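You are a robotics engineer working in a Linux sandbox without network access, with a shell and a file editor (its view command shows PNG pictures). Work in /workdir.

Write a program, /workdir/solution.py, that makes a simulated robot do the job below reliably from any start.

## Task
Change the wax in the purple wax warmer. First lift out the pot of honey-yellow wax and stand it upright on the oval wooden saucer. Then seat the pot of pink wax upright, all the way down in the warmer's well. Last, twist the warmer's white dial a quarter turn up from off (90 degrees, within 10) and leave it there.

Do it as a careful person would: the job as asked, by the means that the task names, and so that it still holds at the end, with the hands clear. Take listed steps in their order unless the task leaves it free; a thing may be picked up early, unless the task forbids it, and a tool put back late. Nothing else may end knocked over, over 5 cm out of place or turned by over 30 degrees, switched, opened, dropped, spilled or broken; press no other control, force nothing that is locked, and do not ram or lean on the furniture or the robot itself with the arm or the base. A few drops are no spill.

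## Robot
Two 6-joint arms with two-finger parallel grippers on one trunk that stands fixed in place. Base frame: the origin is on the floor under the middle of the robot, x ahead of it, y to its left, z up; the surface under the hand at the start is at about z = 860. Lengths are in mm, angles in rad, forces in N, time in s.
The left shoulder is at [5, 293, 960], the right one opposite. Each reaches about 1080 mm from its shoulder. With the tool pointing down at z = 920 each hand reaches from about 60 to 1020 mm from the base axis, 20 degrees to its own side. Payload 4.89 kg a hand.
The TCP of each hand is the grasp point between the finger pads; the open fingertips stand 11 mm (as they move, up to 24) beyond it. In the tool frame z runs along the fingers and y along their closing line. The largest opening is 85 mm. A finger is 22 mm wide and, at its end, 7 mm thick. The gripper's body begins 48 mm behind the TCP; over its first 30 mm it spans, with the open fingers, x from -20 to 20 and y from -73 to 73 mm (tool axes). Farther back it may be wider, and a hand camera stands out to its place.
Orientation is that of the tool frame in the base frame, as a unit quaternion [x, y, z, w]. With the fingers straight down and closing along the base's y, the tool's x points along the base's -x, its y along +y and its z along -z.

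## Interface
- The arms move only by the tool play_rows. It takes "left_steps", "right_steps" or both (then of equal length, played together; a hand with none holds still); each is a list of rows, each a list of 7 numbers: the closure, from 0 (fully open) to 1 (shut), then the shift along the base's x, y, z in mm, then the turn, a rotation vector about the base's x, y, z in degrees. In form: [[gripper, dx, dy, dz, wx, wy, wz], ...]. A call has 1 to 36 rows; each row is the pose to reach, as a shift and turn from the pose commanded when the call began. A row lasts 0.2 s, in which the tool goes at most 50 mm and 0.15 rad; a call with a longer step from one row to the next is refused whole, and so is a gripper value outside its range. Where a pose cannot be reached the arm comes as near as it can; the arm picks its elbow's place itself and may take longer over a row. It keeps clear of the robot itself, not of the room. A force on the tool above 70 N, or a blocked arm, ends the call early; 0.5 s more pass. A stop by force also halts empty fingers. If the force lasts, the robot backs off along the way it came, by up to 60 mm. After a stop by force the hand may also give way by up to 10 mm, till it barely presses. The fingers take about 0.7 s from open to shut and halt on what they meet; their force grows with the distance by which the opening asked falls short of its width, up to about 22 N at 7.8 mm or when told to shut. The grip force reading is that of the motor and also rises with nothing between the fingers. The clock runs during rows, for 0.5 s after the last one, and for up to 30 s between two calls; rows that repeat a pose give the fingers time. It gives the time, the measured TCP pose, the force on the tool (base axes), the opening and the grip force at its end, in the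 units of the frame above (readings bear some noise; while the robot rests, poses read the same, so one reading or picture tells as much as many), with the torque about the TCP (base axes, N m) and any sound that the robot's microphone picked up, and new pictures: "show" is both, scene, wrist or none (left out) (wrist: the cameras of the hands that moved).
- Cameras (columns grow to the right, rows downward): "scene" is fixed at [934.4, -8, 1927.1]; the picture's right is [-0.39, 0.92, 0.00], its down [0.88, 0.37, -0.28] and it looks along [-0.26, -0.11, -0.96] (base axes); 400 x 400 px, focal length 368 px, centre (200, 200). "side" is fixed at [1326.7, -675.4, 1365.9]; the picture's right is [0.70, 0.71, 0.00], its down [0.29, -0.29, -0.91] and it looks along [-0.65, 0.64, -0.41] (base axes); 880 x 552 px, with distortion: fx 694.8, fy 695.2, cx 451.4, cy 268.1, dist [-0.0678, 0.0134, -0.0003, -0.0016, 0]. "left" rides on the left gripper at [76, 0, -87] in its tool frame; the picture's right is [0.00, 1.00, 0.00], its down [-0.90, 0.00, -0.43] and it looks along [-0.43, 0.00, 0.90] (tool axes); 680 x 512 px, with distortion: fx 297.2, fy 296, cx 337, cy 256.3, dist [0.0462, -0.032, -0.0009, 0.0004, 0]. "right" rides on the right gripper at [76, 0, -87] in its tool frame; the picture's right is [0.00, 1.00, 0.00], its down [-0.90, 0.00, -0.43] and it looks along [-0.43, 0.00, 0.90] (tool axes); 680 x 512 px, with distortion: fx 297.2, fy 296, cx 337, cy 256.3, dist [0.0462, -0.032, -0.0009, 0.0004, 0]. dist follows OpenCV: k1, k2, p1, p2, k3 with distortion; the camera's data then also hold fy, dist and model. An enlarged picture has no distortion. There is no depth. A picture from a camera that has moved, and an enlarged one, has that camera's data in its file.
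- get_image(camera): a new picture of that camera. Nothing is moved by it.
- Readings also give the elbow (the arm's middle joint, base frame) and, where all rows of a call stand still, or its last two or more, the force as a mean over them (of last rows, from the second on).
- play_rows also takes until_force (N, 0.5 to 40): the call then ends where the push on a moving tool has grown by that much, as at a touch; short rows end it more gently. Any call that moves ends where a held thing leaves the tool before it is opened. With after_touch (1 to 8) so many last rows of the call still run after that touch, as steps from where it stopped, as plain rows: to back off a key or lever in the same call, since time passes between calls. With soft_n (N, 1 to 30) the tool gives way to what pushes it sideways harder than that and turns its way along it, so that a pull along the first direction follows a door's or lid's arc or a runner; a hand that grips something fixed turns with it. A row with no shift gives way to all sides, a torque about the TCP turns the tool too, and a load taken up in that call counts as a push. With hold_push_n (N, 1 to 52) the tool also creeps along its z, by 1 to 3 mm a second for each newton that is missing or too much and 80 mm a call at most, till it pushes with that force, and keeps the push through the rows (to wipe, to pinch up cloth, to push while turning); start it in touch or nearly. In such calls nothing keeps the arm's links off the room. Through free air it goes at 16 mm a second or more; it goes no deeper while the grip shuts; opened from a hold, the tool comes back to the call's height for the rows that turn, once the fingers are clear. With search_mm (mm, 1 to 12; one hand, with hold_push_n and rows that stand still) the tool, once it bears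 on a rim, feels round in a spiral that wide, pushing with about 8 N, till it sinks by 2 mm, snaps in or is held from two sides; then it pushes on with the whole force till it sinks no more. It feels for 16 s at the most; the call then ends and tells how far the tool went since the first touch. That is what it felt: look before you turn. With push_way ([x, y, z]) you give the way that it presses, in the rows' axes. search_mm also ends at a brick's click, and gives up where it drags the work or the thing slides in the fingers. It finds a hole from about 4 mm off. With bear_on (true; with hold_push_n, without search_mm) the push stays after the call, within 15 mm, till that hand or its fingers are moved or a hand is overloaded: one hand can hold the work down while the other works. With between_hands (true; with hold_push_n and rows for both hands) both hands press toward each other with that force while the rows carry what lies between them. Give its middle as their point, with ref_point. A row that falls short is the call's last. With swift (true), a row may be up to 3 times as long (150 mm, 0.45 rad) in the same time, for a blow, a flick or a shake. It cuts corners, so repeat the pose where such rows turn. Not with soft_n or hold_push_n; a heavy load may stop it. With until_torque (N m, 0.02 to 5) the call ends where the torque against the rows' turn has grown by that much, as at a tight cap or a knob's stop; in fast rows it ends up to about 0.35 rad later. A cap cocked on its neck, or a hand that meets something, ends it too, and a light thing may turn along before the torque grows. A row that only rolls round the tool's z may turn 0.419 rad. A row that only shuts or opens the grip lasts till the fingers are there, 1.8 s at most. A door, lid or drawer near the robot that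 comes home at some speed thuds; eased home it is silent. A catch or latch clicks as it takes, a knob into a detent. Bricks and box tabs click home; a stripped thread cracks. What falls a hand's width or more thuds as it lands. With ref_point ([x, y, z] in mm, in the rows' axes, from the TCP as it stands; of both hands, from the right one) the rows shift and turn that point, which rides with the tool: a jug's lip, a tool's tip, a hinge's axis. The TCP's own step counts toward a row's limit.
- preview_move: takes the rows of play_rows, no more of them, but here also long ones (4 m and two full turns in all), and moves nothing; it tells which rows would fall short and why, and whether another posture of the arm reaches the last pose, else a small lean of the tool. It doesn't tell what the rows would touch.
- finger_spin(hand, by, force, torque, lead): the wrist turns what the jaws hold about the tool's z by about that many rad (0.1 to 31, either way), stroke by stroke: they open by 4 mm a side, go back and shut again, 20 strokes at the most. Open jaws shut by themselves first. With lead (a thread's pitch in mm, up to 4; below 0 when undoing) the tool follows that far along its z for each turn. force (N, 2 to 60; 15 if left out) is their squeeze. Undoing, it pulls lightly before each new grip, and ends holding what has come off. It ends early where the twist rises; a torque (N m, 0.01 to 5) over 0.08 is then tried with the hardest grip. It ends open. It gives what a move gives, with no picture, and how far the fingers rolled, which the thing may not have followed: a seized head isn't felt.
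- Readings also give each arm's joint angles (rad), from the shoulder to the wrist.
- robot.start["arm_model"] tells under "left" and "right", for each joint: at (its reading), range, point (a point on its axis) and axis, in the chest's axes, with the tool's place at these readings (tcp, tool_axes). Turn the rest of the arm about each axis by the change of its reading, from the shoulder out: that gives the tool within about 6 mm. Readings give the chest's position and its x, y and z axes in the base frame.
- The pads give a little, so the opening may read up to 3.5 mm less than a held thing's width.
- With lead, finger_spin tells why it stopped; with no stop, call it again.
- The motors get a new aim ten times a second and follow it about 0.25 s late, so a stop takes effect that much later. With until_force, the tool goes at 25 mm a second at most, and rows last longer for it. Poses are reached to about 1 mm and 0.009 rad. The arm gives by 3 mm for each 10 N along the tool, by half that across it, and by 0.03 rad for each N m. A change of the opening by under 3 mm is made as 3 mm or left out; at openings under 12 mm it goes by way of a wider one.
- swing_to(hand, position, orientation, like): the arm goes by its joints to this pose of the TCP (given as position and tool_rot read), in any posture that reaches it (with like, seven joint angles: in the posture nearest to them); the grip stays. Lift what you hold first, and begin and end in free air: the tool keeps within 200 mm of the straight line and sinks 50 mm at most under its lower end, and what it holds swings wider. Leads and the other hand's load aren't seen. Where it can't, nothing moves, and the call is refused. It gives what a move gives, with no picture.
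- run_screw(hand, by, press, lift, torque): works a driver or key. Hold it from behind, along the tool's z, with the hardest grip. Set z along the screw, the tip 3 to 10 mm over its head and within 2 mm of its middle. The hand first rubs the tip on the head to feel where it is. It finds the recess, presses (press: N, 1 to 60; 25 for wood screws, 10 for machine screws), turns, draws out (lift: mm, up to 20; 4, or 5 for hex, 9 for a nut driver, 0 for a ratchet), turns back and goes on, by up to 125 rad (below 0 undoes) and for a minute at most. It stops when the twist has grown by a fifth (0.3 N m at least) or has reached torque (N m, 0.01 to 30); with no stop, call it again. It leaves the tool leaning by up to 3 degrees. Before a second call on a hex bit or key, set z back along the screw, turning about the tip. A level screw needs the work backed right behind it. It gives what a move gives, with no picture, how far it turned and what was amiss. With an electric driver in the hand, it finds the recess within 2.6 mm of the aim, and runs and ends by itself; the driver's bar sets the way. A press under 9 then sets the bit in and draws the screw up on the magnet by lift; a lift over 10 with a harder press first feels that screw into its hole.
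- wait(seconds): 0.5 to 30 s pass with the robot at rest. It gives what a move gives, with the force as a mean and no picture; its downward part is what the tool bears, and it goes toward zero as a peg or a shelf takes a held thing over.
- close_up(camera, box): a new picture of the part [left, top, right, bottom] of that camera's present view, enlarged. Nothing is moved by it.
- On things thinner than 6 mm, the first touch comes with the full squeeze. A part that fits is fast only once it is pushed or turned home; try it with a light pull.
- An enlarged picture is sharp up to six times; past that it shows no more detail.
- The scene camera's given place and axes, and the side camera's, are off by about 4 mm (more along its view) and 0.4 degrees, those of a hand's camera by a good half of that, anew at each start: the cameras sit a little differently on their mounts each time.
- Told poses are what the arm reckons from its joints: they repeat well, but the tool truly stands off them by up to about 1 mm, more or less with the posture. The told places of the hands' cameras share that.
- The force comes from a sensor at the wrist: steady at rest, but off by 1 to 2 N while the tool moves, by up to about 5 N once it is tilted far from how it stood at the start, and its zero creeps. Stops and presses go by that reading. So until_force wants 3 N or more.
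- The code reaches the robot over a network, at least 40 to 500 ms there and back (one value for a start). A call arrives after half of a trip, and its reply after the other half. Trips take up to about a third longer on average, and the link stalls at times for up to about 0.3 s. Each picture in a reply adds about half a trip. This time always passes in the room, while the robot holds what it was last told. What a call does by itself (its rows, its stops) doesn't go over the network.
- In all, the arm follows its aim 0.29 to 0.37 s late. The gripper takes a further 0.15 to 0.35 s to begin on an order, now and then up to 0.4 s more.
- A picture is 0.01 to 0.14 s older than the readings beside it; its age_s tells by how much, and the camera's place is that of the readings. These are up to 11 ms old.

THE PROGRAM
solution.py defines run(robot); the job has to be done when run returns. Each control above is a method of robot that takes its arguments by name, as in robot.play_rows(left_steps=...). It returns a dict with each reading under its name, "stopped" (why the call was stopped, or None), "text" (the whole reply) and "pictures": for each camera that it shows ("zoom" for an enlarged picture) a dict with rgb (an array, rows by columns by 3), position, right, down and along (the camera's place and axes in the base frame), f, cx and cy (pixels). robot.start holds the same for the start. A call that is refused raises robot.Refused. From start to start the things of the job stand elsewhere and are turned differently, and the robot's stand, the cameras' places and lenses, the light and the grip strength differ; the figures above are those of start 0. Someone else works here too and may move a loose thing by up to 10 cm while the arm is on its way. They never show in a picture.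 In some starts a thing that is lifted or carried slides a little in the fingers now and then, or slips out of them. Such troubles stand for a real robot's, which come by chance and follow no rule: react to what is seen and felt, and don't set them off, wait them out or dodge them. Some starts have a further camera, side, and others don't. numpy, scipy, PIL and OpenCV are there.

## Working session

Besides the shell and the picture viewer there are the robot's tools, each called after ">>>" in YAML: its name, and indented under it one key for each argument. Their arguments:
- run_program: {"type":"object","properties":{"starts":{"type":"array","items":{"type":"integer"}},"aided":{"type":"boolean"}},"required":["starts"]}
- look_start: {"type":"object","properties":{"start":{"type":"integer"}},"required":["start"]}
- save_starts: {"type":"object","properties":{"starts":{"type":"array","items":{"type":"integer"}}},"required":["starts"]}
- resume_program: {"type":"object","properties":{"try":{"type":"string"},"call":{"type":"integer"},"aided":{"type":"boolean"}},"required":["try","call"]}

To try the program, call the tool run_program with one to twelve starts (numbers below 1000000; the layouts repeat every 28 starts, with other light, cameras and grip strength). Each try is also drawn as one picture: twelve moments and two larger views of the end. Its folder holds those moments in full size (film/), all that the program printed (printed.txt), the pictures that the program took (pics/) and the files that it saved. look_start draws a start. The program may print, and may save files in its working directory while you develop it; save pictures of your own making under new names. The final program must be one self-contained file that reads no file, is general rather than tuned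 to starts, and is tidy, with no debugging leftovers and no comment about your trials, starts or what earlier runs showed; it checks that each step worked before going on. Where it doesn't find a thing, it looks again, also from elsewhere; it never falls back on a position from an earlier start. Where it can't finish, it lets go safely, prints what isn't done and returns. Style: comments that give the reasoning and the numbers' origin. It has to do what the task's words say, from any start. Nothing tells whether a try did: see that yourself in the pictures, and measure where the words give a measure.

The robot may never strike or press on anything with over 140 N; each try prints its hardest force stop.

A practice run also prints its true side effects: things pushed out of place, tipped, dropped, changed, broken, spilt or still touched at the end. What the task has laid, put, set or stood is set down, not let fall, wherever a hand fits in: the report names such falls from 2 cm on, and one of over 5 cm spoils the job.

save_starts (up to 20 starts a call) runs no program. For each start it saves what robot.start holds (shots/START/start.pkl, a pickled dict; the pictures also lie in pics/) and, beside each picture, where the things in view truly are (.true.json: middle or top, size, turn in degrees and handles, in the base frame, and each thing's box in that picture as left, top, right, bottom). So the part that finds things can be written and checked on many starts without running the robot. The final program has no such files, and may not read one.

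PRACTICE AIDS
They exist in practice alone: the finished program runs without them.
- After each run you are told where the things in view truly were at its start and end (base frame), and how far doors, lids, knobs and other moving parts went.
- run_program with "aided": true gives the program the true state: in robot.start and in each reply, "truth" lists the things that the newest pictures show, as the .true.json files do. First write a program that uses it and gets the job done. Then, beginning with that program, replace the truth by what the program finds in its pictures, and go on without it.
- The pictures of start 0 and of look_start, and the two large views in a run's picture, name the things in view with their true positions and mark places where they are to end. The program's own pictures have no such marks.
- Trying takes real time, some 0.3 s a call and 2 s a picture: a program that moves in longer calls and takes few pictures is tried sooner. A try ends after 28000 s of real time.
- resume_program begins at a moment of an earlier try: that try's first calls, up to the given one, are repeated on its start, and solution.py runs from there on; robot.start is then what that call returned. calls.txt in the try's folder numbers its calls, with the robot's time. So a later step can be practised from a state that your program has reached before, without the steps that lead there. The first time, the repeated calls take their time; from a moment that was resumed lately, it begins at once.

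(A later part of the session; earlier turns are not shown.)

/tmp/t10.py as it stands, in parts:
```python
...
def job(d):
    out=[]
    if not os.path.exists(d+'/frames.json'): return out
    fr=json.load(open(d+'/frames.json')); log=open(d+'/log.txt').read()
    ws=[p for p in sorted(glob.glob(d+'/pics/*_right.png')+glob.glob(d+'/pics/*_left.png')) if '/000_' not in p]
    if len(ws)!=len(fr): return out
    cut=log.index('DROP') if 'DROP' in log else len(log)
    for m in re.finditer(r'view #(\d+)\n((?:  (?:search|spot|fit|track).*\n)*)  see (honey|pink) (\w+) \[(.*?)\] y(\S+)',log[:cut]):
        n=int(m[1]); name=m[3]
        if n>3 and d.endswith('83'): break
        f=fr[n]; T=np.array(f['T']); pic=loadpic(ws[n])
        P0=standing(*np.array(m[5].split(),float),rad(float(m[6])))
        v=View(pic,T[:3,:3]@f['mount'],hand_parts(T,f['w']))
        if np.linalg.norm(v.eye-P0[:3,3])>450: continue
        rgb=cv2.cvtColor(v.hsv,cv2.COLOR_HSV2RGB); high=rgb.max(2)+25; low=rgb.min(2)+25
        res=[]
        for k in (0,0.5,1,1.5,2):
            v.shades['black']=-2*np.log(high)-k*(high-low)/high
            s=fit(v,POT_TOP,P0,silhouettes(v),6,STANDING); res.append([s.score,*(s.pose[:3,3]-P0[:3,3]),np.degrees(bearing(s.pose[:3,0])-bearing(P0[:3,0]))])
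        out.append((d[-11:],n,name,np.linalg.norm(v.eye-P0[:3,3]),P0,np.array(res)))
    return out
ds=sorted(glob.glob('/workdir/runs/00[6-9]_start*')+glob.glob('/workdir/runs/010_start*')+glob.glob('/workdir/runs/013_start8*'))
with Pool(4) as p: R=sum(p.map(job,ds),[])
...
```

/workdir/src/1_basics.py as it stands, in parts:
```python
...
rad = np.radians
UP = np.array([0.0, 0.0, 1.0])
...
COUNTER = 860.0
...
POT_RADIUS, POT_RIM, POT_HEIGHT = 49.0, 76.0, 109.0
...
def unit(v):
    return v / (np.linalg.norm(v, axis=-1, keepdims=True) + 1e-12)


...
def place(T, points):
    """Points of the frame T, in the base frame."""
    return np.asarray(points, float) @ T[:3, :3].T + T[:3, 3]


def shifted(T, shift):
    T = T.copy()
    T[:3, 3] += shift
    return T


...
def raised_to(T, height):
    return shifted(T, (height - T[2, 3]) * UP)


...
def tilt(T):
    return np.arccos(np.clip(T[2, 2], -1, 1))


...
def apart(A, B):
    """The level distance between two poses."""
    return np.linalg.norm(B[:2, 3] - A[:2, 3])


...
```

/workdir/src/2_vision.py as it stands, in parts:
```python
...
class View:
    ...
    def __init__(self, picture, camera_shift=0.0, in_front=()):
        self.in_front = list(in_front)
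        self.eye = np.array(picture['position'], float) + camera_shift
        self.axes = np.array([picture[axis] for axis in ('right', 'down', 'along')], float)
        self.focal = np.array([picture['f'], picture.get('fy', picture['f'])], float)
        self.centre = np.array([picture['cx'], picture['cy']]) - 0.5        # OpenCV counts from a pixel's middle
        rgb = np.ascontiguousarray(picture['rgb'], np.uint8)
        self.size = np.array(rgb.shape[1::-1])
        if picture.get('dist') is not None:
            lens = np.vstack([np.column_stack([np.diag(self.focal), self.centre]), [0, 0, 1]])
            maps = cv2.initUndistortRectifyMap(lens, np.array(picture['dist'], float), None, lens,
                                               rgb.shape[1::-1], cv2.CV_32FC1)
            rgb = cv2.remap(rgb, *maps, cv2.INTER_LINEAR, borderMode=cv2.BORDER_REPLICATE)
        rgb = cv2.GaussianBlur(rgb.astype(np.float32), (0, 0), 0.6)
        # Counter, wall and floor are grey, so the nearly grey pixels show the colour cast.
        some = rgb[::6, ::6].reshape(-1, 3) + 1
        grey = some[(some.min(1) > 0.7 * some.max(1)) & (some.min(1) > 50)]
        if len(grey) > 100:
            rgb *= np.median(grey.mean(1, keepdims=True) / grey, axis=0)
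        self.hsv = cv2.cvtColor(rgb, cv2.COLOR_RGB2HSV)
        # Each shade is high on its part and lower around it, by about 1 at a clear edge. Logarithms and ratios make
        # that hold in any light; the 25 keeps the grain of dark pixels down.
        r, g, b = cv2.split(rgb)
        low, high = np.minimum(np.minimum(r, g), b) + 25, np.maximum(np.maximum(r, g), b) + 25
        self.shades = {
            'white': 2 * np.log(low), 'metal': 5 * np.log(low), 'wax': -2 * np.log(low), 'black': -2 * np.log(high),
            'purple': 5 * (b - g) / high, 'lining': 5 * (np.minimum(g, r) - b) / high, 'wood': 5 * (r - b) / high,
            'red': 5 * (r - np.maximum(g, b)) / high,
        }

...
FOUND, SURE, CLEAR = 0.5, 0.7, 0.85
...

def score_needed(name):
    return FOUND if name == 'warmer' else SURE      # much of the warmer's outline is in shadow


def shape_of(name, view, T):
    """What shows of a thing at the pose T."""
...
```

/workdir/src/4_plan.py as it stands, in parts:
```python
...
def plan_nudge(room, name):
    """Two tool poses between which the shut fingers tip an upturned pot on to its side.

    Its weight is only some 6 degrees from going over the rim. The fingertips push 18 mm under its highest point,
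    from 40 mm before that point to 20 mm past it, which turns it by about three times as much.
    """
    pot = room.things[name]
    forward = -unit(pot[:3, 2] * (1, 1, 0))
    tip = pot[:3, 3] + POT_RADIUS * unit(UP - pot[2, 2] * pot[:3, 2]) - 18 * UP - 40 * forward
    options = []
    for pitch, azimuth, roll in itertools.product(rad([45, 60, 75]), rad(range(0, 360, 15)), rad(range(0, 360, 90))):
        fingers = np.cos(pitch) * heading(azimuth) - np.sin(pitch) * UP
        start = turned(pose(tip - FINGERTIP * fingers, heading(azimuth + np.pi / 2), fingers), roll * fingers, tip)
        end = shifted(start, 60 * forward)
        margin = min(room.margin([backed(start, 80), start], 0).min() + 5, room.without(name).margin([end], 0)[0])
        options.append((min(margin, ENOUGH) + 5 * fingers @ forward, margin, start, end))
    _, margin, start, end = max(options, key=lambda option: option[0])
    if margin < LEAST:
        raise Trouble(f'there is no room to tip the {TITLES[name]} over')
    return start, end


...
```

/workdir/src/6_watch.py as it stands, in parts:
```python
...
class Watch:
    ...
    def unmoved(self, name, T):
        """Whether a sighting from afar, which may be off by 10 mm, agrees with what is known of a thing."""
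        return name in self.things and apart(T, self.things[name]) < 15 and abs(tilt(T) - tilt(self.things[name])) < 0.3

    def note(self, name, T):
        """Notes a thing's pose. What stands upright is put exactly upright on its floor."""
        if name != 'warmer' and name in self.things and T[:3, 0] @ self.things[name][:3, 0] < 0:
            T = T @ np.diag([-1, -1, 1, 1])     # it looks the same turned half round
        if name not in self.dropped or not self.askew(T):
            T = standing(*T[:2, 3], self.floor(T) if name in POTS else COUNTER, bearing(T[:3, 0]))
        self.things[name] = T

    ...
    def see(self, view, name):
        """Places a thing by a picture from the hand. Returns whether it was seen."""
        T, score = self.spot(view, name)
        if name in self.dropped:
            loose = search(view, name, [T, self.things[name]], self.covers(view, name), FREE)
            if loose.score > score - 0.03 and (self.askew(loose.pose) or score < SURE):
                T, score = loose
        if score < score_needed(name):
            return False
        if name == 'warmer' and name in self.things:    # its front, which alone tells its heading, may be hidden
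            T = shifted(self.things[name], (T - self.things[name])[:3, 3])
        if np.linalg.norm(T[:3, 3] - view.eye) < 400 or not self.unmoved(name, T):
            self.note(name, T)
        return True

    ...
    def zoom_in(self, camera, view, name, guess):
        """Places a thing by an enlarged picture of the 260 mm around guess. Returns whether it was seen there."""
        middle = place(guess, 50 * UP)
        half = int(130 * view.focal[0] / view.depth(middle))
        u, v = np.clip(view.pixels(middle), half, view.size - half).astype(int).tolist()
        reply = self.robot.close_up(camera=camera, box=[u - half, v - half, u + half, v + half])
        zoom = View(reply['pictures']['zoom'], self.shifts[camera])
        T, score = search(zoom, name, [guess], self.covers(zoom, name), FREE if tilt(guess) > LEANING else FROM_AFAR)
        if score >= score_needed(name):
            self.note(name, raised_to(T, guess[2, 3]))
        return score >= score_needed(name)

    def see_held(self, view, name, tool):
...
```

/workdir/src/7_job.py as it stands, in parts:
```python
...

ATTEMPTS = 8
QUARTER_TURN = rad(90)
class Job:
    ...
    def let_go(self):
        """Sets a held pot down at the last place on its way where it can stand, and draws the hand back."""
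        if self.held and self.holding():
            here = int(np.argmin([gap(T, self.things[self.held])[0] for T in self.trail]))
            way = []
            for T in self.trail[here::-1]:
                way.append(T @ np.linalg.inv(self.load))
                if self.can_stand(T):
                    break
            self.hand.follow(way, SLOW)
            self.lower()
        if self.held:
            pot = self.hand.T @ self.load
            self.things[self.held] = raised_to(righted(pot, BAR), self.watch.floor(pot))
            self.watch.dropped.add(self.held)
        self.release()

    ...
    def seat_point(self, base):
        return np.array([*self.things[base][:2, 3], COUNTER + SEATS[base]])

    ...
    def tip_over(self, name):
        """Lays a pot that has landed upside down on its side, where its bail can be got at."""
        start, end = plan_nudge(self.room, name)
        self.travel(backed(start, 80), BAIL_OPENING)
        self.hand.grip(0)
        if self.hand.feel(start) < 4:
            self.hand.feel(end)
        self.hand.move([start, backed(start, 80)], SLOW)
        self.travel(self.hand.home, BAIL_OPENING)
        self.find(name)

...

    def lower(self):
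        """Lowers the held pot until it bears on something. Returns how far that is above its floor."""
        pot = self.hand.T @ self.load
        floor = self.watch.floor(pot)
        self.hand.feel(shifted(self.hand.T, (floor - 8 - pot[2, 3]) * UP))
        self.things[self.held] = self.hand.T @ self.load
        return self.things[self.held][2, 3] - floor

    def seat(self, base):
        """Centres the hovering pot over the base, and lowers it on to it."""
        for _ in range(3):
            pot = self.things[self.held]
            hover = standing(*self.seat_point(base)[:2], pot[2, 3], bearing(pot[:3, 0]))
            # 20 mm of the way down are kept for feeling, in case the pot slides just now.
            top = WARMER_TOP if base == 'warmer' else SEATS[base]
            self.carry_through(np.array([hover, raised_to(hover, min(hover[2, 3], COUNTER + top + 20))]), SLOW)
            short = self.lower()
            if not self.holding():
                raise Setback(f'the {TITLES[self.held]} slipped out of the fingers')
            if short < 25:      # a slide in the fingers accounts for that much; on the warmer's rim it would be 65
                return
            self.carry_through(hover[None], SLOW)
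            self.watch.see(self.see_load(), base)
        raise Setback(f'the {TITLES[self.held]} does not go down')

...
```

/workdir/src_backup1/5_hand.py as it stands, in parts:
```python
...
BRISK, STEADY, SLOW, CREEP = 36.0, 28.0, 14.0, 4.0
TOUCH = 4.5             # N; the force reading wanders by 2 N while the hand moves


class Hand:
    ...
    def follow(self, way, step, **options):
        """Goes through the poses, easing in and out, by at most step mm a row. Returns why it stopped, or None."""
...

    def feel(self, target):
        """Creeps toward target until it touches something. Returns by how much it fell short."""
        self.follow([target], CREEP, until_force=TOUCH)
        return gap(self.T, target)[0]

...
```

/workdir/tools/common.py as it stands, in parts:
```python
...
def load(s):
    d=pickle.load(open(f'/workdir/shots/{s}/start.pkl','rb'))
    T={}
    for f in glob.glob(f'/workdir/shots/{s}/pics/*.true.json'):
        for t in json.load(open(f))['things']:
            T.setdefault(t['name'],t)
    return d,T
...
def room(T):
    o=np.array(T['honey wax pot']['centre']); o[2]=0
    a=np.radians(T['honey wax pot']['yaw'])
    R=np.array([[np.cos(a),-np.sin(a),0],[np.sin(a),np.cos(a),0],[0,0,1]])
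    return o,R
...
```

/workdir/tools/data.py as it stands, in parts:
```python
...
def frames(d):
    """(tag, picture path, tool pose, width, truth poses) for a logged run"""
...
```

```bash
cd /workdir; sed -n 1,70p runs/008_start42/log.txt; ls runs/008_start42/pics | grep png | tr '\n' ' '; python -c "
import json;print(len(json.load(open('runs/008_start42/frames.json'))))"
```

```text
SURVEY
  spot warmer s0.88 [1028.9 -112.1  859.9] y-44 t0.0 (0.2s)
  zoom_in warmer s0.87 [1027.9 -112.   859.8] y-45 t0.0 (0.2s)
  spot saucer s1.00 [ 718.6 -450.6  860. ] y109 t0.0 (0.0s)
  zoom_in saucer s1.00 [ 718.2 -450.8  860.1] y110 t0.0 (0.0s)
  spot honey s0.64 [1026.8 -109.7  894. ] y137 t0.0 (0.2s)
  zoom_in honey s0.88 [1027.2 -112.   893.9] y-45 t0.1 (0.1s)
  spot pink s0.77 [ 887.4 -232.1  860. ] y125 t0.0 (0.2s)
  zoom_in pink s0.89 [ 887.8 -234.   859.9] y-56 t0.0 (0.1s)
REACH_FOR honey saucer
  plan_grasp [35. 48.] (1, 27) (0.2s)
  plan_travel n21 m59 (0.0s)
   t8.2 n16 [ 983.4 -196.  1089. ] err 0.9 0.003 w16.8 F[1.0, 0.4, 1.0] 
  view #0
  spot honey s0.85 [1032.6 -112.1  893.5] y-46 t0.1 (0.0s)
ANCHOR
  spot warmer s0.96 [1032.2 -112.3  859.7] y-45 t0.1 (0.0s)
  spot saucer s0.59 [ 722.7 -450.2  860. ] y108 t0.0 (0.1s)
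  spot pink s0.56 [ 893.7 -235.7  859.9] y-57 t0.0 (0.2s)
TAKE honey
   t11.5 n5 [1001.3 -146.8 1031.4] err 0.8 0.004 w16.8 F[1.6, 0.3, 0.7] 
  view #1
  spot honey s0.92 [1033.  -112.5  893. ] y-46 t0.1 (0.0s)
   t13.8 n4 [1009.4 -138.1 1023.8] err 0.9 0.005 w16.8 F[1.4, 1.0, 1.7] 
   t17.6 n14 [1035.1 -110.5  996.4] err 1.0 0.006 w16.8 F[1.4, 0.7, 1.2] 
   t19.6 n2 [1035.2 -110.7  996.3] err 0.2 0.003 w5.2 F[1.6, 0.1, 0.8] 
CARRY saucer
   t26.6 n30 [ 725.2 -449.3 1018.6] err 0.9 0.003 w5.2 F[1.0, 0.7, -2.5] 
  view #2
  see_held True [ 722.9 -451.1  915.4] y-44 t0.0 depth 28.0 (0.1s)
  spot saucer s1.00 [ 718.1 -451.5  860.1] y111 t0.0 (0.0s)
SEAT saucer
   t29.1 n5 [ 720.7 -449.7  991.7] err 0.6 0.000 w5.2 F[1.1, 1.0, -1.8] 
   t31.7 n9 [ 720.2 -449.9  971.5] err 7.4 0.000 w5.2 F[1.0, 0.8, -1.6] stopped in row 9 (right hand): the force on the tool changed by as much as was asked; the commanded pose now l
  lower -0.7 (0.0s)
RELEASE
   t33.5 n2 [ 720.3 -449.8  971.6] err 0.2 0.000 w16.8 F[1.3, 0.8, 1.2] 
   t36.9 n12 [ 675.3 -536.4 1062.1] err 0.5 0.000 w16.8 F[1.2, 1.2, 0.6] 
CHECK_SEATED honey saucer
  view #3
  spot honey s0.89 [ 718.6 -451.3  868.7] y-44 t0.0 (0.0s)
REACH_FOR pink warmer
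  plan_grasp [42. 35.] (-1, 27) (0.2s)
  plan_travel n31 m30 (0.0s)
   t44.2 n28 [ 809.1 -262.2 1067.2] err 0.5 0.003 w16.8 F[0.5, 0.5, 1.2] 
  view #4
  spot pink s0.92 [ 891.2 -234.9  859.7] y-57 t0.0 (0.0s)
  spot saucer s0.10 [ 727.1 -431.   860.1] y111 t0.0 (0.0s)
  spot honey s0.42 [ 720.8 -450.   869. ] y136 t0.0 (0.3s)
  zoom_in honey s0.42 [ 721.8 -451.1  869. ] y136 t0.0 (0.1s)
TAKE pink
   t48.2 n5 [ 855.2 -260.  1005.2] err 0.3 0.002 w16.8 F[0.6, 1.3, 1.5] 
  view #5
  spot pink s0.90 [ 891.3 -234.6  859.8] y-56 t0.0 (0.0s)
   t50.5 n4 [ 864.4 -253.1  995.1] err 0.4 0.004 w16.8 F[0.3, 0.8, 0.9] 
   t54.3 n14 [ 892.1 -234.1  964.9] err 0.1 0.004 w16.8 F[0.3, 1.0, 1.3] 
   t56.2 n2 [ 892.  -234.2  964.6] err 0.3 0.003 w5.6 F[-0.5, 1.3, 1.3] 
CARRY warmer
   t58.2 n13 [ 908.7 -221.2 1079.5] err 166.1 0.250 w0.0 F[0.7, 0.8, 0.9] stopped in row 6 (right hand): the held thing left the tool; the commanded pose is now the measured one
 !! carry Setback('the pot of pink wax slipped out of the fingers')
LET_GO
RELEASE
   t60.0 n2 [ 909.2 -221.  1079.4] err 0.5 0.003 w16.8 F[0.4, 0.5, 0.7] 
   t63.4 n12 [ 824.8 -248.8 1182. ] err 0.4 0.000 w16.8 F[0.9, 0.8, 0.3] 
FIND pink
  view #6
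  spot pink s0.89 [ 884.7 -237.7  859.7] y-57 t0.0 (0.2s)
FIND warmer
  view #7
  spot warmer s0.85 [1033.3 -112.4  858.9] y-45 t0.1 (0.3s)
000_left.png 000_right.png 000_scene.png 000_side.png 001_scene.png 002_zoom.png 003_zoom.png 004_zoom.png 005_zoom.png 008_right.png 009_scene.png 011_right.png 018_right.png 025_right.png 028_right.png 029_scene.png 030_zoom.png 032_right.png 042_right.png 043_right.png 046_right.png 047_scene.png 048_zoom.png 050_right.png 057_right.png 060_right.png 067_right.png 070_right.png 078_right.png 080_right.png 088_right.png 17
```

```bash
cd /workdir; python - <<'E'
s=open('/tmp/t10.py').read()
s=s.replace(r"""r'view #(\d+)\n((?:  (?:search|spot|fit|track).*\n)*)  see (honey|pink) (\w+) \[(.*?)\] y(\S+)'""",r"""r'view #(\d+)\n((?:  (?:search).*\n)*)  spot (honey|pink) (\S+) \[(.*?)\] y(\S+)'""")
s=s.replace("'/workdir/runs/013_start8*'","'/workdir/runs/013_start8*'").replace("Pool(4)","Pool(2)")
open('/tmp/t10.py','w').write(s)
E
python /tmp/t10.py
```

```text
honey 75
  k 0.0 score pct [0.7  0.78 0.88 0.9  0.92] shift rms [0.25 0.15 0.33]
  k 0.5 score pct [0.74 0.81 0.89 0.9  0.92] shift rms [0.24 0.15 0.32]
  k 1.0 score pct [0.78 0.82 0.9  0.91 0.93] shift rms [0.24 0.15 0.32]
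  k 1.5 score pct [0.8  0.83 0.9  0.92 0.93] shift rms [0.24 0.15 0.31]
  k 2.0 score pct [0.8  0.83 0.9  0.92 0.93] shift rms [0.24 0.15 0.31]
pink 69
  k 0.0 score pct [0.39 0.82 0.87 0.9  0.92] shift rms [0.55 0.27 0.19]
  k 0.5 score pct [0.37 0.82 0.88 0.9  0.92] shift rms [0.53 0.27 0.19]
  k 1.0 score pct [0.38 0.82 0.87 0.9  0.92] shift rms [0.54 0.27 0.19]
  k 1.5 score pct [0.39 0.82 0.87 0.9  0.93] shift rms [0.53 0.27 0.18]
  k 2.0 score pct [0.39 0.82 0.87 0.9  0.93] shift rms [0.53 0.27 0.18]
('008_start49', 7, 'pink') 413 [0.39 0.37 0.38 0.39 0.39] [4.2 2.1 0. ]
('008_start66', 5, 'pink') 238 [0.74 0.75 0.76 0.78 0.73] [ 0.1  0.  -0. ]
('013_start83', 0, 'honey') 309 [0.71 0.75 0.79 0.81 0.81] [ 0.5  0.1 -0.8]
('013_start83', 1, 'honey') 310 [0.71 0.79 0.81 0.81 0.82] [ 0.5  0.2 -0.8]
('013_start83', 2, 'honey') 310 [0.7  0.74 0.79 0.81 0.8 ] [ 0.5  0.2 -0.7]
('013_start83', 3, 'honey') 310 [0.7  0.76 0.78 0.8  0.81] [ 0.5  0.1 -0.8]
```

```bash
cd /workdir; python - <<'E'
import re
p='src/2_vision.py'; s=open(p).read()
s=s.replace("""        # Each shade is high on its part and lower around it, by about 1 at a clear edge. Logarithms and ratios make
        # that hold in any light; the 25 keeps the grain of dark pixels down.
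""","""        # Each shade is high on its part and lower around it, by about 1 at a clear edge. Logarithms and ratios make
        # that hold in any light; the 25 keeps the grain of dark pixels down. Black also means colourless, which is
        # all that tells the bail from honey wax in the shade.
""")
s=s.replace("""            'white': 2 * np.log(low), 'metal': 5 * np.log(low), 'wax': -2 * np.log(low), 'black': -2 * np.log(high),
            'purple': 5 * (b - g) / high, 'lining': 5 * (np.minimum(g, r) - b) / high, 'wood': 5 * (r - b) / high,
            'red': 5 * (r - np.maximum(g, b)) / high,
""","""            'white': 2 * np.log(low), 'metal': 5 * np.log(low), 'wax': -2 * np.log(low),
            'black': 1.5 * low / high - 2 * np.log(high), 'red': 5 * (r - np.maximum(g, b)) / high,
            'purple': 5 * (b - g) / high, 'lining': 5 * (np.minimum(g, r) - b) / high, 'wood': 5 * (r - b) / high,
""")
open(p,'w').write(s)
E
grep -n "DROP" -A150 runs/013_start81/log.txt | cut -c1-210 | grep -v "search  " | head -110
```

```text
42:   DROP honey 101.63935522030665 [ 939.8 -156.2  988. ] y-43 t0.0
43-   TRUTH drop honey wax pot [813.0, -241.0, 904.0] yaw -71.0 tilt 146 [831.0, 978.0]
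44-   TRUTH drop rose wax pot [853.0, -479.0, 915.0] yaw 21.0 tilt 0 [860.0, 969.0]
45- !! carry Setback('the pot of honey wax slipped out of the fingers')
46-LET_GO
47-RELEASE
48-   t22.1 n2 [ 923.1 -175.5 1112.6] err 0.2 0.000 w16.7 F[3.8, -1.5, 2.0] 
49-   t25.2 n12 [ 879.5 -263.  1203.4] err 0.4 0.000 w16.7 F[3.7, -1.1, 1.7] 
50-FIND honey
51-  view #2
53-  fallen_pot    honey s0.23 [ 878.5 -121.2  951.4] y-152 t20.9 (3.4s)
54-  spot honey s0.23 [ 878.5 -121.2  951.4] y-152 t20.9 (3.6s)
56-  see honey False [ 921.1 -177.5  860. ] y-43 t0.0 (3.9s)
58-  fallen_pot    honey s0.65 [791.1  96.2 950.9] y62 t145.9 (6.4s)
59-  spot honey s0.65 [791.1  96.2 950.9] y62 t145.9 (6.5s)
61-  zoom_in honey False [ 921.1 -177.5  860. ] y-43 t0.0 (0.1s)
63-  fallen_pot    honey s0.55 [ 885.4 -191.4  957.8] y-148 t49.6 (6.7s)
64-  spot honey s0.55 [ 885.4 -191.4  957.8] y-148 t49.6 (6.9s)
66-  zoom_in honey False [ 921.1 -177.5  860. ] y-43 t0.0 (0.1s)
67-  plan_travel n20 m64 (0.0s)
68-   t46.8 n14 [ 500.8 -459.  1148.1] err 0.6 0.006 w16.7 F[0.4, 0.2, -0.1] 
69-   t48.3 n4 [ 431.2 -459.4 1147.5] err 0.5 0.004 w16.7 F[0.7, -0.2, 0.2] 
71-  fallen_pot    honey s0.98 [ 842.9 -230.5  943.3] y-65 t146.4 (5.9s)
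72-  spot honey s0.98 [ 842.9 -230.5  943.3] y-65 t146.4 (6.1s)
74-  zoom_in honey True [ 843.3 -231.2  943.3] y-83 t145.8 (0.1s)
75-   t56.1 n4 [ 500.5 -459.7 1147.8] err 0.4 0.006 w16.7 F[-0.5, -0.3, 0.1] 
76-FIND saucer
77-  view #3
78-  spot saucer s1.00 [ 532.2 -216.8  860.3] y32 t0.0 (0.0s)
79-  see saucer True [ 538.9 -213.2  860. ] y32 t0.0 (0.0s)
80-REACH_FOR honey saucer
81-TIP_OVER honey
82-  plan_travel n20 m81 (0.0s)
83-   t60.5 n15 [ 695.7 -274.4 1026.1] err 0.4 0.007 w16.7 F[3.2, -1.1, 2.3] 
84-   t62.2 n2 [ 695.6 -274.5 1026. ] err 0.2 0.000 w0.0 F[3.1, -1.1, 2.3] 
85-   t67.3 n22 [ 749.8 -259.9  970.3] err 0.6 0.003 w0.0 F[3.0, -0.6, 2.7] 
86-   t70.0 n18 [ 775.8 -252.3  971.9] err 33.3 0.004 w0.0 F[2.1, -1.3, 4.2] stopped in row 11 (right hand): the force on the tool changed by as much as was asked; the commanded pose now 
87-   t72.7 n10 [ 695.9 -274.4 1024.1] err 2.3 0.007 w0.0 F[3.8, -1.2, 1.9] 
88-  plan_travel n20 m81 (0.0s)
89-   t76.4 n15 [ 500.8 -459.5 1147.5] err 0.2 0.009 w16.7 F[0.5, -0.1, -0.1] 
90-FIND honey
91-  view #4
93-  fallen_pot    honey s0.42 [ 497.6 -330.7  919.6] y-11 t96.4 (3.8s)
94-  spot honey s0.42 [ 497.6 -330.7  919.6] y-11 t96.4 (3.9s)
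96-  see honey False [ 843.3 -231.2  943.3] y-83 t145.8 (4.1s)
97-  spot honey s0.95 [ 843.4 -230.6  943.2] y-83 t145.8 (0.0s)
98-TIP_OVER honey
99-  plan_travel n20 m81 (0.0s)
100-   t84.8 n15 [ 695.4 -274.8 1026.7] err 0.4 0.004 w16.7 F[3.0, -1.4, 2.4] 
101-   t86.3 n2 [ 695.4 -275.  1026.6] err 0.2 0.002 w0.0 F[3.2, -1.4, 2.4] 
102-   t91.6 n23 [ 750.5 -259.6  969.8] err 0.5 0.006 w0.0 F[3.0, -0.8, 2.7] 
103-   t94.2 n17 [ 775.4 -252.   971.2] err 33.5 0.005 w0.0 F[2.0, -1.4, 4.0] stopped in row 10 (right hand): the force on the tool changed by as much as was asked; the commanded pose now 
104-   t96.9 n10 [ 696.1 -273.9 1025.2] err 1.5 0.004 w0.0 F[3.6, -0.9, 1.8] 
105-  plan_travel n20 m81 (0.0s)
106-   t100.6 n15 [ 500.9 -459.7 1147.2] err 0.5 0.007 w16.7 F[0.4, 0.3, 0.0] 
107-FIND honey
108-  view #5
110-  fallen_pot    honey s0.42 [ 496.8 -331.4  920.6] y-12 t95.8 (3.7s)
111-  spot honey s0.42 [ 496.8 -331.4  920.6] y-12 t95.8 (3.8s)
113-  see honey False [ 843.3 -231.2  943.3] y-83 t145.8 (4.0s)
114-  spot honey s0.96 [ 843.3 -230.6  943.2] y-83 t145.8 (0.0s)
115-TIP_OVER honey
116-  plan_travel n20 m82 (0.0s)
117-   t108.9 n15 [ 695.2 -274.5 1026.8] err 0.6 0.007 w16.7 F[3.1, -1.2, 2.7] 
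118-   t110.4 n2 [ 695.3 -274.6 1025.8] err 1.0 0.000 w0.0 F[3.2, -1.0, 2.5] 
119-   t115.5 n22 [ 749.5 -260.1  970.3] err 0.8 0.007 w0.0 F[3.5, -0.8, 2.9] 
120-   t118.2 n18 [ 775.7 -251.6  972.4] err 33.2 0.009 w0.0 F[2.1, -1.3, 4.7] stopped in row 11 (right hand): the force on the tool changed by as much as was asked; the commanded pose now 
121-   t120.9 n10 [ 695.5 -275.2 1024.2] err 2.2 0.011 w0.0 F[3.5, -0.7, 2.3] 
122-  plan_travel n20 m81 (0.0s)
123-   t124.7 n15 [ 500.4 -459.2 1147.2] err 0.7 0.007 w16.7 F[0.3, 0.4, 0.0] 
124-FIND honey
125-  view #6
127-  fallen_pot    honey s0.43 [ 468.9 -314.   912.3] y-30 t93.2 (3.8s)
128-  spot honey s0.43 [ 468.9 -314.   912.3] y-30 t93.2 (3.9s)
130-  see honey False [ 843.3 -231.2  943.3] y-83 t145.8 (4.1s)
131-  spot honey s0.95 [ 843.4 -230.7  943.2] y-84 t145.8 (0.0s)
132-TIP_OVER honey
133-  plan_travel n20 m80 (0.0s)
134-   t133.1 n15 [ 696.3 -274.5 1026.4] err 0.8 0.004 w16.7 F[3.4, -1.0, 2.5] 
135-   t134.6 n2 [ 696.2 -274.5 1026.5] err 0.1 0.000 w0.0 F[3.2, -0.7, 2.5] 
136-   t139.9 n22 [ 749.4 -259.9  969.6] err 0.8 0.004 w0.0 F[3.2, -0.7, 2.5] 
137-   t142.7 n18 [ 776.8 -251.7  972.6] err 32.2 0.001 w0.0 F[2.6, -1.3, 4.2] stopped in row 11 (right hand): the force on the tool changed by as much as was asked; the commanded pose now 
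138-   t145.4 n10 [ 696.1 -274.4 1023.4] err 3.0 0.002 w0.0 F[3.5, -0.7, 1.9] 
139-  plan_travel n20 m81 (0.0s)
140-   t149.1 n15 [ 500.6 -459.6 1147.8] err 0.2 0.007 w16.7 F[0.6, 0.1, -0.1] 
141-FIND honey
142-  view #7
144-  fallen_pot    honey s0.42 [ 469.3 -313.2  909.9] y146 t93.7 (4.1s)
145-  spot honey s0.42 [ 469.3 -313.2  909.9] y146 t93.7 (4.2s)
147-  see honey False [ 843.3 -231.2  943.3] y-83 t145.8 (4.4s)
148-  spot honey s0.95 [ 843.5 -230.6  943.2] y-83 t145.8 (0.0s)
149-TIP_OVER honey
150-  plan_travel n20 m81 (0.0s)
151-   t157.8 n15 [ 695.4 -274.3 1026.3] err 0.3 0.006 w16.7 F[3.3, -1.2, 2.6] 
152-   t159.3 n2 [ 695.4 -274.3 1026.3] err 0.0 0.000 w0.0 F[3.4, -1.1, 2.6] 
153-   t164.5 n22 [ 749.7 -259.9  970.2] err 0.6 0.004 w0.0 F[3.2, -0.7, 2.7] 
154-   t167.2 n18 [ 775.9 -252.3  971.5] err 33.2 0.007 w0.0 F[2.6, -1.3, 3.4] stopped in row 11 (right hand): the force on the tool changed by as much as was asked; the commanded pose now 
155-   t169.9 n10 [ 696.6 -273.9 1024.9] err 2.0 0.004 w0.0 F[3.5, -1.1, 2.3] 
156-  plan_travel n20 m81 (0.0s)
157-   t173.6 n15 [ 500.1 -459.4 1147.9] err 0.7 0.006 w16.7 F[0.5, 0.2, -0.2] 
158-FIND honey
159-  view #8
161-  fallen_pot    honey s0.44 [ 496.6 -331.8  922.2] y-12 t95.6 (4.1s)
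162-  spot honey s0.44 [ 496.6 -331.8  922.2] y-12 t95.6 (4.2s)
164-  see honey False [ 843.3 -231.2  943.3] y-83 t145.8 (4.4s)
165-  spot honey s0.96 [ 843.6 -230.5  943.2] y-83 t145.8 (0.0s)
166-TIP_OVER honey
167-  plan_travel n20 m81 (0.0s)
168-   t182.3 n15 [ 695.5 -274.5 1026.3] err 0.1 0.008 w16.7 F[3.0, -1.1, 2.3] 
169-   t184.0 n2 [ 695.5 -274.6 1026.2] err 0.1 0.000 w0.0 F[3.0, -1.1, 2.4] 
```

```bash
cd /workdir; grep -n "DROP" -A260 runs/013_start74/log.txt | cut -c1-190 | grep -v "search  \|plan_travel\|view #" | head -150; cat tools/drop.py tools/plan_one.py
```

```text
184:   DROP pink 116.07407081200861 [ 905.1 -219.8  988. ] y19 t0.0
185-   TRUTH drop honey wax pot [404.0, -184.0, 924.0] yaw 1.0 tilt 0 [869.0, 978.0]
186-   TRUTH drop rose wax pot [851.0, -251.0, 908.0] yaw -69.0 tilt 88 [843.0, 974.0]
187- !! carry Setback('the pot of pink wax slipped out of the fingers')
188-LET_GO
189-RELEASE
190-   t120.3 n2 [ 887.7 -226.9 1121.4] err 0.3 0.000 w16.8 F[0.2, -0.3, -0.3] 
191-   t123.8 n13 [ 846.7 -242.4 1256.3] err 0.7 0.000 w16.8 F[-0.1, -0.8, -0.8] 
192-FIND pink
195-  fallen_pot    pink s0.38 [ 858.5 -191.3  973.3] y-178 t56.3 (3.4s)
196-  spot pink s0.38 [ 858.5 -191.3  973.3] y-178 t56.3 (3.7s)
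198-  see pink False [ 886.8 -227.2  860. ] y19 t0.0 (3.9s)
200-  fallen_pot    pink s0.62 [ 887.8 -192.1  914.8] y-132 t92.5 (5.5s)
201-  spot pink s0.62 [ 887.8 -192.1  914.8] y-132 t92.5 (5.7s)
203-  zoom_in pink False [ 886.8 -227.2  860. ] y19 t0.0 (0.1s)
205-  fallen_pot    pink s0.57 [1088.6 -185.9  960.3] y-78 t30.5 (7.2s)
206-  spot pink s0.57 [1088.6 -185.9  960.3] y-78 t30.5 (7.5s)
208-  zoom_in pink False [ 886.8 -227.2  860. ] y19 t0.0 (0.1s)
210-   t146.9 n13 [ 523.1 -467.6 1236. ] err 0.7 0.002 w16.8 F[-0.3, 0.3, 0.0] 
211-   t148.6 n4 [ 453.6 -466.6 1236.2] err 0.6 0.002 w16.8 F[-0.1, 0.0, -0.1] 
213-  fallen_pot    pink s0.63 [ 964.8 -271.2  909. ] y-175 t91.2 (5.5s)
214-  spot pink s0.63 [ 964.8 -271.2  909. ] y-175 t91.2 (5.7s)
216-  zoom_in pink False [ 886.8 -227.2  860. ] y19 t0.0 (0.1s)
218-  fallen_pot    pink s0.57 [ 993.6 -231.   913. ] y-48 t90.5 (7.8s)
219-  spot pink s0.57 [ 993.6 -231.   913. ] y-48 t90.5 (8.2s)
221-  zoom_in pink False [ 886.8 -227.2  860. ] y19 t0.0 (0.1s)
224-  fallen_pot    pink s0.69 [ 996.7 -482.5  921.3] y20 t89.1 (4.0s)
225-  spot pink s0.69 [ 996.7 -482.5  921.3] y20 t89.1 (4.1s)
227-  see pink False [ 886.8 -227.2  860. ] y19 t0.0 (4.2s)
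228-   t170.9 n4 [ 522.8 -466.5 1236.3] err 0.6 0.003 w16.8 F[-0.3, -0.2, -0.2] 
229-   t173.4 n8 [ 465.8 -427.2 1236. ] err 0.5 0.010 w16.8 F[0.0, 0.1, -0.2] 
231-  fallen_pot    pink s0.73 [ 398.6 -211.8  951.3] y-61 t159.7 (7.4s)
232-  spot pink s0.73 [ 398.6 -211.8  951.3] y-61 t159.7 (7.6s)
234-  zoom_in pink False [ 886.8 -227.2  860. ] y19 t0.0 (0.2s)
236-  fallen_pot    pink s0.55 [ 518.  -240.6  956.4] y-125 t140.6 (8.1s)
237-  spot pink s0.55 [ 518.  -240.6  956.4] y-125 t140.6 (8.5s)
239-  zoom_in pink False [ 886.8 -227.2  860. ] y19 t0.0 (0.1s)
242-  fallen_pot    pink s0.93 [ 907.1 -234.6  902.8] y-73 t89.6 (6.0s)
243-  spot pink s0.93 [ 907.1 -234.6  902.8] y-73 t89.6 (6.4s)
245-  see pink True [ 908.8 -233.   899.7] y-70 t88.8 (6.7s)
246-   t200.9 n8 [ 522.8 -466.7 1236.7] err 0.6 0.006 w16.8 F[-0.6, 0.2, 0.5] 
247-FIND warmer
250-  spot warmer s0.00 [ 996.1 -147.8  860. ] y-45 t0.0 (0.1s)
251-  see warmer False [ 996.1 -147.8  860. ] y-45 t0.0 (0.1s)
252-  spot warmer s0.90 [ 998.3 -145.7  860. ] y-45 t0.0 (0.0s)
253-REACH_FOR pink warmer
254-  plan_grasp [44. 32.] (1, 27) (0.4s)
256-   t205.7 n12 [ 758.3 -307.1 1020.4] err 0.5 0.005 w16.8 F[-0.4, -1.3, -0.2] 
259-  fallen_pot    pink s0.95 [ 904.1 -235.7  908.1] y-71 t89.1 (5.8s)
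260-  spot pink s0.95 [ 904.1 -235.7  908.1] y-71 t89.1 (6.2s)
262-  see pink True [ 904.2 -235.3  907.7] y-70 t88.8 (6.4s)
263-  spot saucer s1.00 [ 406.2 -182.6  860. ] y-119 t0.0 (0.0s)
264-  spot honey s0.96 [ 405.9 -181.5  869. ] y-179 t0.0 (0.0s)
265-TAKE pink
266-   t214.8 n5 [ 768.7 -287.8  949.9] err 1.0 0.006 w16.8 F[0.0, -1.3, -0.3] 
268-  spot pink s0.86 [ 904.4 -235.6  907.8] y-70 t88.8 (0.0s)
270-  see pink True [ 903.6 -233.9  901.8] y-50 t82.6 (0.2s)
271-   t216.9 n3 [ 777.6 -282.6  944.4] err 0.9 0.001 w16.8 F[-0.1, -1.2, 0.0] 
272-   t220.6 n14 [ 806.2 -265.7  913.6] err 0.7 0.001 w16.8 F[0.0, -1.3, 0.0] 
273-   t222.3 n2 [ 806.2 -265.7  913.6] err 0.0 0.000 w5.6 F[-1.0, -1.2, 0.1] 
274-   t225.6 n12 [ 856.2 -249.5 1038.9] err 0.4 0.003 w5.6 F[-0.1, -1.0, -3.9] 
276-  see_held True [ 940.9 -293.8  995.6] y-39 t68.0 depth 23.2 (2.0s)
277-   TRUTH held honey wax pot [404.0, -184.0, 924.0] yaw 1.0 tilt 0 [869.0, 978.0]
278-   TRUTH held rose wax pot [894.0, -270.0, 1016.0] yaw -33.0 tilt 68 [946.0, 1086.0]
279-CARRY warmer
280- !! carry Setback('there is no room to carry the pot of pink wax as it is held')
281-LET_GO
282-   t230.0 n3 [ 856.3 -249.7 1038.8] err 0.2 0.000 w5.6 F[-0.1, -1.0, -3.9] 
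283-   t234.7 n19 [ 856.1 -249.8  966.6] err 0.5 0.000 w5.6 F[0.2, -0.9, -3.4] 
284-   t237.1 n19 [ 856.2 -249.8  946.1] err 50.8 0.003 w5.6 F[0.1, -0.9, -2.2] stopped in row 8 (right hand): the force on the tool changed by as much as was asked; the commanded pose now l
285-  lower 43.1 (0.0s)
286-RELEASE
287-   t238.8 n2 [ 856.1 -249.5  946.1] err 0.3 0.004 w16.8 F[-1.0, -0.1, -0.5] 
288-   t242.3 n13 [ 804.7 -294.  1067. ] err 0.6 0.000 w16.8 F[0.5, -1.1, -0.8] 
289-FIND pink
292-  fallen_pot    pink s0.88 [ 930.8 -279.   908.3] y64 t88.9 (6.0s)
293-  spot pink s0.88 [ 930.8 -279.   908.3] y64 t88.9 (6.4s)
295-  see pink True [ 930.3 -279.4  908.6] y-117 t88.9 (6.6s)
296-FIND warmer
299-  spot warmer s0.74 [ 999.6 -147.2  858.6] y-45 t0.1 (0.5s)
300-  see warmer True [ 996.1 -147.8  860. ] y-45 t0.0 (0.5s)
301-REACH_FOR pink warmer
302-  plan_grasp [28. 29.] (1, 27) (0.4s)
304-   t256.4 n24 [ 739.1 -295.6  967.5] err 0.8 0.005 w16.8 F[0.5, -1.3, -0.5] 
306-  spot pink s0.89 [ 932.6 -277.3  908.8] y-116 t88.9 (0.0s)
308-  see pink True [ 932.1 -277.7  909.4] y-116 t89.0 (0.2s)
309-  spot saucer s1.00 [ 405.9 -182.3  860. ] y-120 t0.0 (0.0s)
310-  spot honey s0.96 [ 405.8 -181.4  869. ] y-179 t0.0 (0.0s)
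311-TAKE pink
312-   t259.4 n5 [ 789.3 -261.   937.7] err 1.0 0.004 w16.8 F[0.2, -1.6, -0.3] 
314-  spot pink s0.89 [ 932.3 -277.5  909.1] y-116 t89.0 (0.0s)
316-  see pink True [ 932.4 -277.5  909.2] y-115 t89.1 (0.2s)
317-   t261.7 n4 [ 802.3 -255.2  931.3] err 0.8 0.005 w16.8 F[-0.1, -1.5, -0.5] 
318-   t265.4 n14 [ 835.5 -235.5  909.8] err 0.8 0.005 w16.8 F[0.1, -1.7, -0.4] 
319-   t267.3 n2 [ 835.6 -235.6  909.8] err 0.1 0.003 w5.6 F[0.7, -1.7, -0.2] 
320-   t271.4 n16 [ 885.3 -256.3 1093.1] err 0.7 0.013 w5.6 F[0.4, -1.7, -4.1] 
322-  see_held True [ 940.5 -219.7 1017.1] y-135 t43.3 depth 30.2 (1.7s)
323-   TRUTH held honey wax pot [404.0, -184.0, 924.0] yaw 1.0 tilt 0 [869.0, 978.0]
324-   TRUTH held rose wax pot [908.0, -241.0, 1053.0] yaw 43.0 tilt 38 [975.0, 1132.0]
325-CARRY warmer
326- !! carry Setback('there is no room to carry the pot of pink wax as it is held')
327-LET_GO
328-   t275.4 n3 [ 885.1 -256.1 1092.9] err 0.3 0.000 w5.6 F[0.4, -1.6, -4.2] 
329-   t280.1 n19 [ 885.3 -256.2 1027.4] err 0.2 0.010 w5.6 F[0.4, -1.6, -3.2] 
330-  lower -8.5 (0.0s)
331-RELEASE
332-   t281.7 n2 [ 885.2 -256.1 1028.1] err 0.7 0.003 w16.8 F[0.5, -1.5, -0.6] 
333-   t285.0 n12 [ 788.7 -316.  1084.4] err 0.8 0.000 w16.8 F[0.6, -1.4, -1.0] 
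334-FIND pink
337-  fallen_pot    pink s0.70 [ 955.9 -310.2  897.6] y-54 t85.1 (4.5s)
338-  spot pink s0.70 [ 955.9 -310.2  897.6] y-54 t85.1 (4.7s)
340-  see pink True [ 947.7 -310.2  898.7] y-96 t80.9 (5.0s)
341-FIND warmer
343-  spot warmer s0.93 [1002.2 -144.2  860. ] y-44 t0.1 (0.0s)
344-  see warmer True [ 996.1 -147.8  860. ] y-45 t0.0 (0.0s)
345-REACH_FOR pink warmer
346-  plan_grasp [28. 27.] (1, 27) (0.5s)
348-   t293.7 n7 [ 765.6 -426.9  972.7] err 0.7 0.003 w16.8 F[0.7, -1.1, 0.0] 
351-  fallen_pot    pink s0.94 [ 941.3 -291.6  908.2] y134 t88.9 (4.8s)
352-  spot pink s0.94 [ 941.3 -291.6  908.2] y134 t88.9 (5.1s)
354-  see pink True [ 941.3 -291.5  908. ] y-46 t88.8 (5.3s)
355-  spot saucer s1.00 [ 406.  -182.4  860. ] y-119 t0.0 (0.0s)
356-  spot honey s0.95 [ 405.5 -181.2  869. ] y-179 t0.0 (0.0s)
357-  plan_grasp [44. 88.] (1, 27) (0.7s)
359-   t304.4 n15 [ 879.7 -458.7 1000.9] err 0.9 0.003 w16.8 F[-0.3, -1.3, 0.3] 
361-  spot pink s0.93 [ 938.5 -290.9  908. ] y-45 t88.8 (0.0s)
363-  see pink True [ 938.4 -290.9  908.2] y-45 t88.9 (0.3s)
364-  spot saucer s1.00 [ 407.  -182.5  860. ] y-119 t0.0 (0.0s)
365-  spot honey s0.96 [ 405.8 -181.4  869. ] y-180 t0.0 (0.0s)
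366-TAKE pink
367-   t307.4 n5 [ 862.7 -408.   950.3] err 0.7 0.005 w16.8 F[-0.1, -1.5, 0.6] 
369-  spot pink s0.95 [ 938.7 -291.   908.3] y-45 t88.9 (0.0s)
371-  see pink True [ 937.7 -290.3  908.8] y-45 t89.0 (0.3s)
372-   t309.9 n4 [ 863.1 -396.5  939.3] err 1.0 0.005 w16.8 F[0.0, -1.5, 0.5] 
373-   t313.6 n14 [ 863.5 -364.8  910.2] err 1.3 0.007 w16.8 F[0.0, -1.4, 1.0] 
374-   t315.5 n2 [ 863.5 -364.9  909.3] err 0.9 0.000 w5.6 F[-0.4, -1.5, 0.8] 
375-   t318.4 n10 [ 900.9 -326.3 1005.8] err 0.5 0.003 w5.6 F[0.4, -1.5, -3.4] 
377-  see_held True [ 885.6 -305.   897.8] y-48 t14.5 depth 18.8 (1.4s)
378-   TRUTH held honey wax pot [404.0, -184.0, 924.0] yaw 1.0 tilt 0 [869.0, 978.0]
379-   TRUTH held rose wax pot [895.0, -316.0, 951.0] yaw -48.0 tilt 14 [885.0, 1017.0]
380-CARRY warmer
381-   t324.3 n14 [ 992.  -146.7 1099.9] err 0.9 0.005 w5.6 F[0.2, -1.3, -3.5] 
383-  see_held True [ 995.8 -147.9  989.2] y-79 t0.0 depth 19.1 (0.1s)
384-   TRUTH held honey wax pot [404.0, -184.0, 924.0] yaw 1.0 tilt 0 [869.0, 978.0]
385-   TRUTH held rose wax pot [996.0, -148.0, 1044.0] yaw -78.0 tilt 0 [990.0, 1099.0]
387-  spot warmer s0.66 [ 999.8 -145.5  859.9] y-43 t0.0 (0.5s)
388-  see warmer True [ 999.8 -145.5  860. ] y-45 t0.0 (0.5s)
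389-SEAT warmer
390-   t327.4 n3 [ 996.2 -145.  1095.1] err 1.0 0.000 w5.6 F[0.2, -1.0, -3.4] 
391-   t333.5 n27 [ 996.8 -144.8 1004. ] err 7.3 0.000 w5.6 F[0.1, -0.8, -1.6] stopped in row 27 (right hand): the force on the tool changed by as much as was asked; the commanded pose now 
# ===== dev only: drops at given distances from the warmer's axis =====
_DROPS = []
_play3 = Hand.play
_JOB = []
_init = Job.__init__
def _init2(self, robot):
    _init(self, robot); _JOB.append(self)
    key = int(abs(robot.start['right_position'][0]) * 10) + int(abs(robot.start['left_position'][1]) * 10)
    rng = np.random.default_rng(key)
    _DROPS.extend(PLAN(rng))
Job.__init__ = _init2
def _truth(robot, tag):
    for cam in ('scene',):
        r = robot.get_image(camera=cam)
        for t in r.get('truth', []):
            if 'wax pot' in t['name']:
                _log('   TRUTH', tag, t['name'], t['centre'], 'yaw', t['yaw'], 'tilt', t['tilt'], t['foot_top_z'])
                if t['tilt'] > 3: print('  truth', t['name'], t['centre'], 'tilt', t['tilt'])
def _play4(self, poses, **o):
    job = _JOB[0]
    if job.held and _DROPS and _DROPS[0][0] == job.held and len(poses) > 2 and not o:
        rs = np.array([apart(T @ job.load, job.things['warmer']) for T in poses])
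        hs = np.array([(T @ job.load)[2, 3] for T in poses]) - COUNTER
        want = _DROPS[0][1]
        cross = [k for k in range(len(rs) - 1) if (rs[k] - want) * (rs[k + 1] - want) <= 0 and hs[k] > 100]
        if cross:
            k = cross[0]; _DROPS.pop(0)
            at = between(poses[k], poses[k + 1], [(want - rs[k]) / (rs[k + 1] - rs[k])])[0]
            _play3(self, [*poses[:k + 1], at])
            self.opening = 20
            _play3(self, [self.T] * 3)
            _play3(self, [backed(self.T, 20), backed(self.T, 35)]); self.width = 0; self.opening = 0
            print('  DROP', job.held, round(want)); _log('   DROP', job.held, want, _p(at @ job.load))
            _truth(job.watch.robot, 'drop')
            return 'the held thing left the tool'
    return _play3(self, poses, **o)
Hand.play = _play4

_see_load = Job.see_load
def _see_load2(self):
    try:
        return _see_load(self)
    finally:
        if self.held in self.watch.dropped: _truth(self.watch.robot, 'held')
Job.see_load = _see_load2
def PLAN(rng):
    name = POTS[rng.integers(2)]
    return [(name, rng.uniform(12, 120)) for _ in range(5)][:NDROPS]
NDROPS = 1
```

```bash
cd /workdir; python - <<'E'
def sub(p,a,b):
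    s=open(p).read(); assert s.count(a)==1,(p,a,s.count(a)); open(p,'w').write(s.replace(a,b))
V,W,J,P,H='src/2_vision.py','src/6_watch.py','src/7_job.py','src/4_plan.py','src/5_hand.py'
sub(V,'''def score_needed(name):
    return FOUND if name == 'warmer' else SURE      # much of the warmer's outline is in shadow


''','')
sub(W,'''        return name in self.things and apart(T, self.things[name]) < 15 and abs(tilt(T) - tilt(self.things[name])) < 0.3
''','''        known = self.things.get(name)
        return known is not None and apart(T, known) < 15 and abs(tilt(T) - tilt(known)) < rad(15)

    def convincing(self, name, T, score):
        """Whether a sighting can be acted on.

        A weak one is enough to bear out what is known, and for the warmer, much of whose outline is in shadow.
        """
        return score >= SURE or score >= FOUND and (
            name == 'warmer' or name not in self.dropped and self.unmoved(name, T))
''')
sub(W,'''        if score < score_needed(name):
            return False
''','''        if not self.convincing(name, T, score):
            return False
''')
sub(W,'''        if score >= score_needed(name):
            self.note(name, raised_to(T, guess[2, 3]))
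        return score >= score_needed(name)
''','''        if not self.convincing(name, T, score):
            return False
        self.note(name, raised_to(T, guess[2, 3]))
        return True
''')
sub(J,'ATTEMPTS = 8','ATTEMPTS = 12')
sub(J,'''            self.hand.follow(way, SLOW)
            self.lower()
''','''            self.hand.follow(way, SLOW)
            self.lower(COUNTER)
''')
sub(J,'''    def lower(self):
        """Lowers the held pot until it bears on something. Returns how far that is above its floor."""
        pot = self.hand.T @ self.load
        floor = self.watch.floor(pot)
        self.hand.feel(shifted(self.hand.T, (floor - 8 - pot[2, 3]) * UP))
''','''    def lower(self, floor):
        """Lowers the held pot until it bears on something. Returns how far that is above the height floor."""
        pot = self.hand.T @ self.load
        self.hand.feel(shifted(self.hand.T, (floor - 8 - pot[2, 3]) * UP))
''')
sub(J,"short = self.lower()","short = self.lower(self.seat_point(base)[2])")
sub(J,'''        if self.hand.feel(start) < 4:
            self.hand.feel(end)
''','''        if self.hand.feel(start) < 4:
            self.hand.feel(end, NUDGE)
''')
sub(H,'''TOUCH = 4.5             # N; the force reading wanders by 2 N while the hand moves
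''','''TOUCH = 4.5             # N; the force reading wanders by 2 N while the hand moves
NUDGE = 12.0            # N; about three times a pot's weight
''')
sub(H,'''    def feel(self, target):
        """Creeps toward target until it touches something. Returns by how much it fell short."""
        self.follow([target], CREEP, until_force=TOUCH)
''','''    def feel(self, target, force=TOUCH):
        """Creeps toward target until something resists with force. Returns by how much it fell short."""
        self.follow([target], CREEP, until_force=force)
''')
sub(P,'''    Its weight is only some 6 degrees from going over the rim. The fingertips push 18 mm under its highest point,
    from 40 mm before that point to 20 mm past it, which turns it by about three times as much.
    """
    pot = room.things[name]
    forward = -unit(pot[:3, 2] * (1, 1, 0))
    tip = pot[:3, 3] + POT_RADIUS * unit(UP - pot[2, 2] * pot[:3, 2]) - 18 * UP - 40 * forward
''','''    Its weight is less than 20 degrees from going over the rim. The fingertips meet its side 25 mm under its highest
    point, and push on for 45 mm, rising as that side does when it turns about the rim.
    """
    pot = room.things[name]
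    forward = unit(0.35 * UP - unit(pot[:3, 2] * (1, 1, 0)))
    tip = place(pot, 30 * UP) + POT_RADIUS * unit(UP - pot[2, 2] * pot[:3, 2]) - 25 * forward
''')
sub(P,"end = shifted(start, 60 * forward)","end = shifted(start, (25 + 45) * forward)")
E
grep -n "score_needed\|'lower'" -r src tools/*.py; tools/build.sh tools/log.py tools/drop.py tools/plan_one.py
```

```text
tools/log.py:59:_wrap(Job, 'lower', lambda a, r: '%.1f' % r)
1510 solution.py
```

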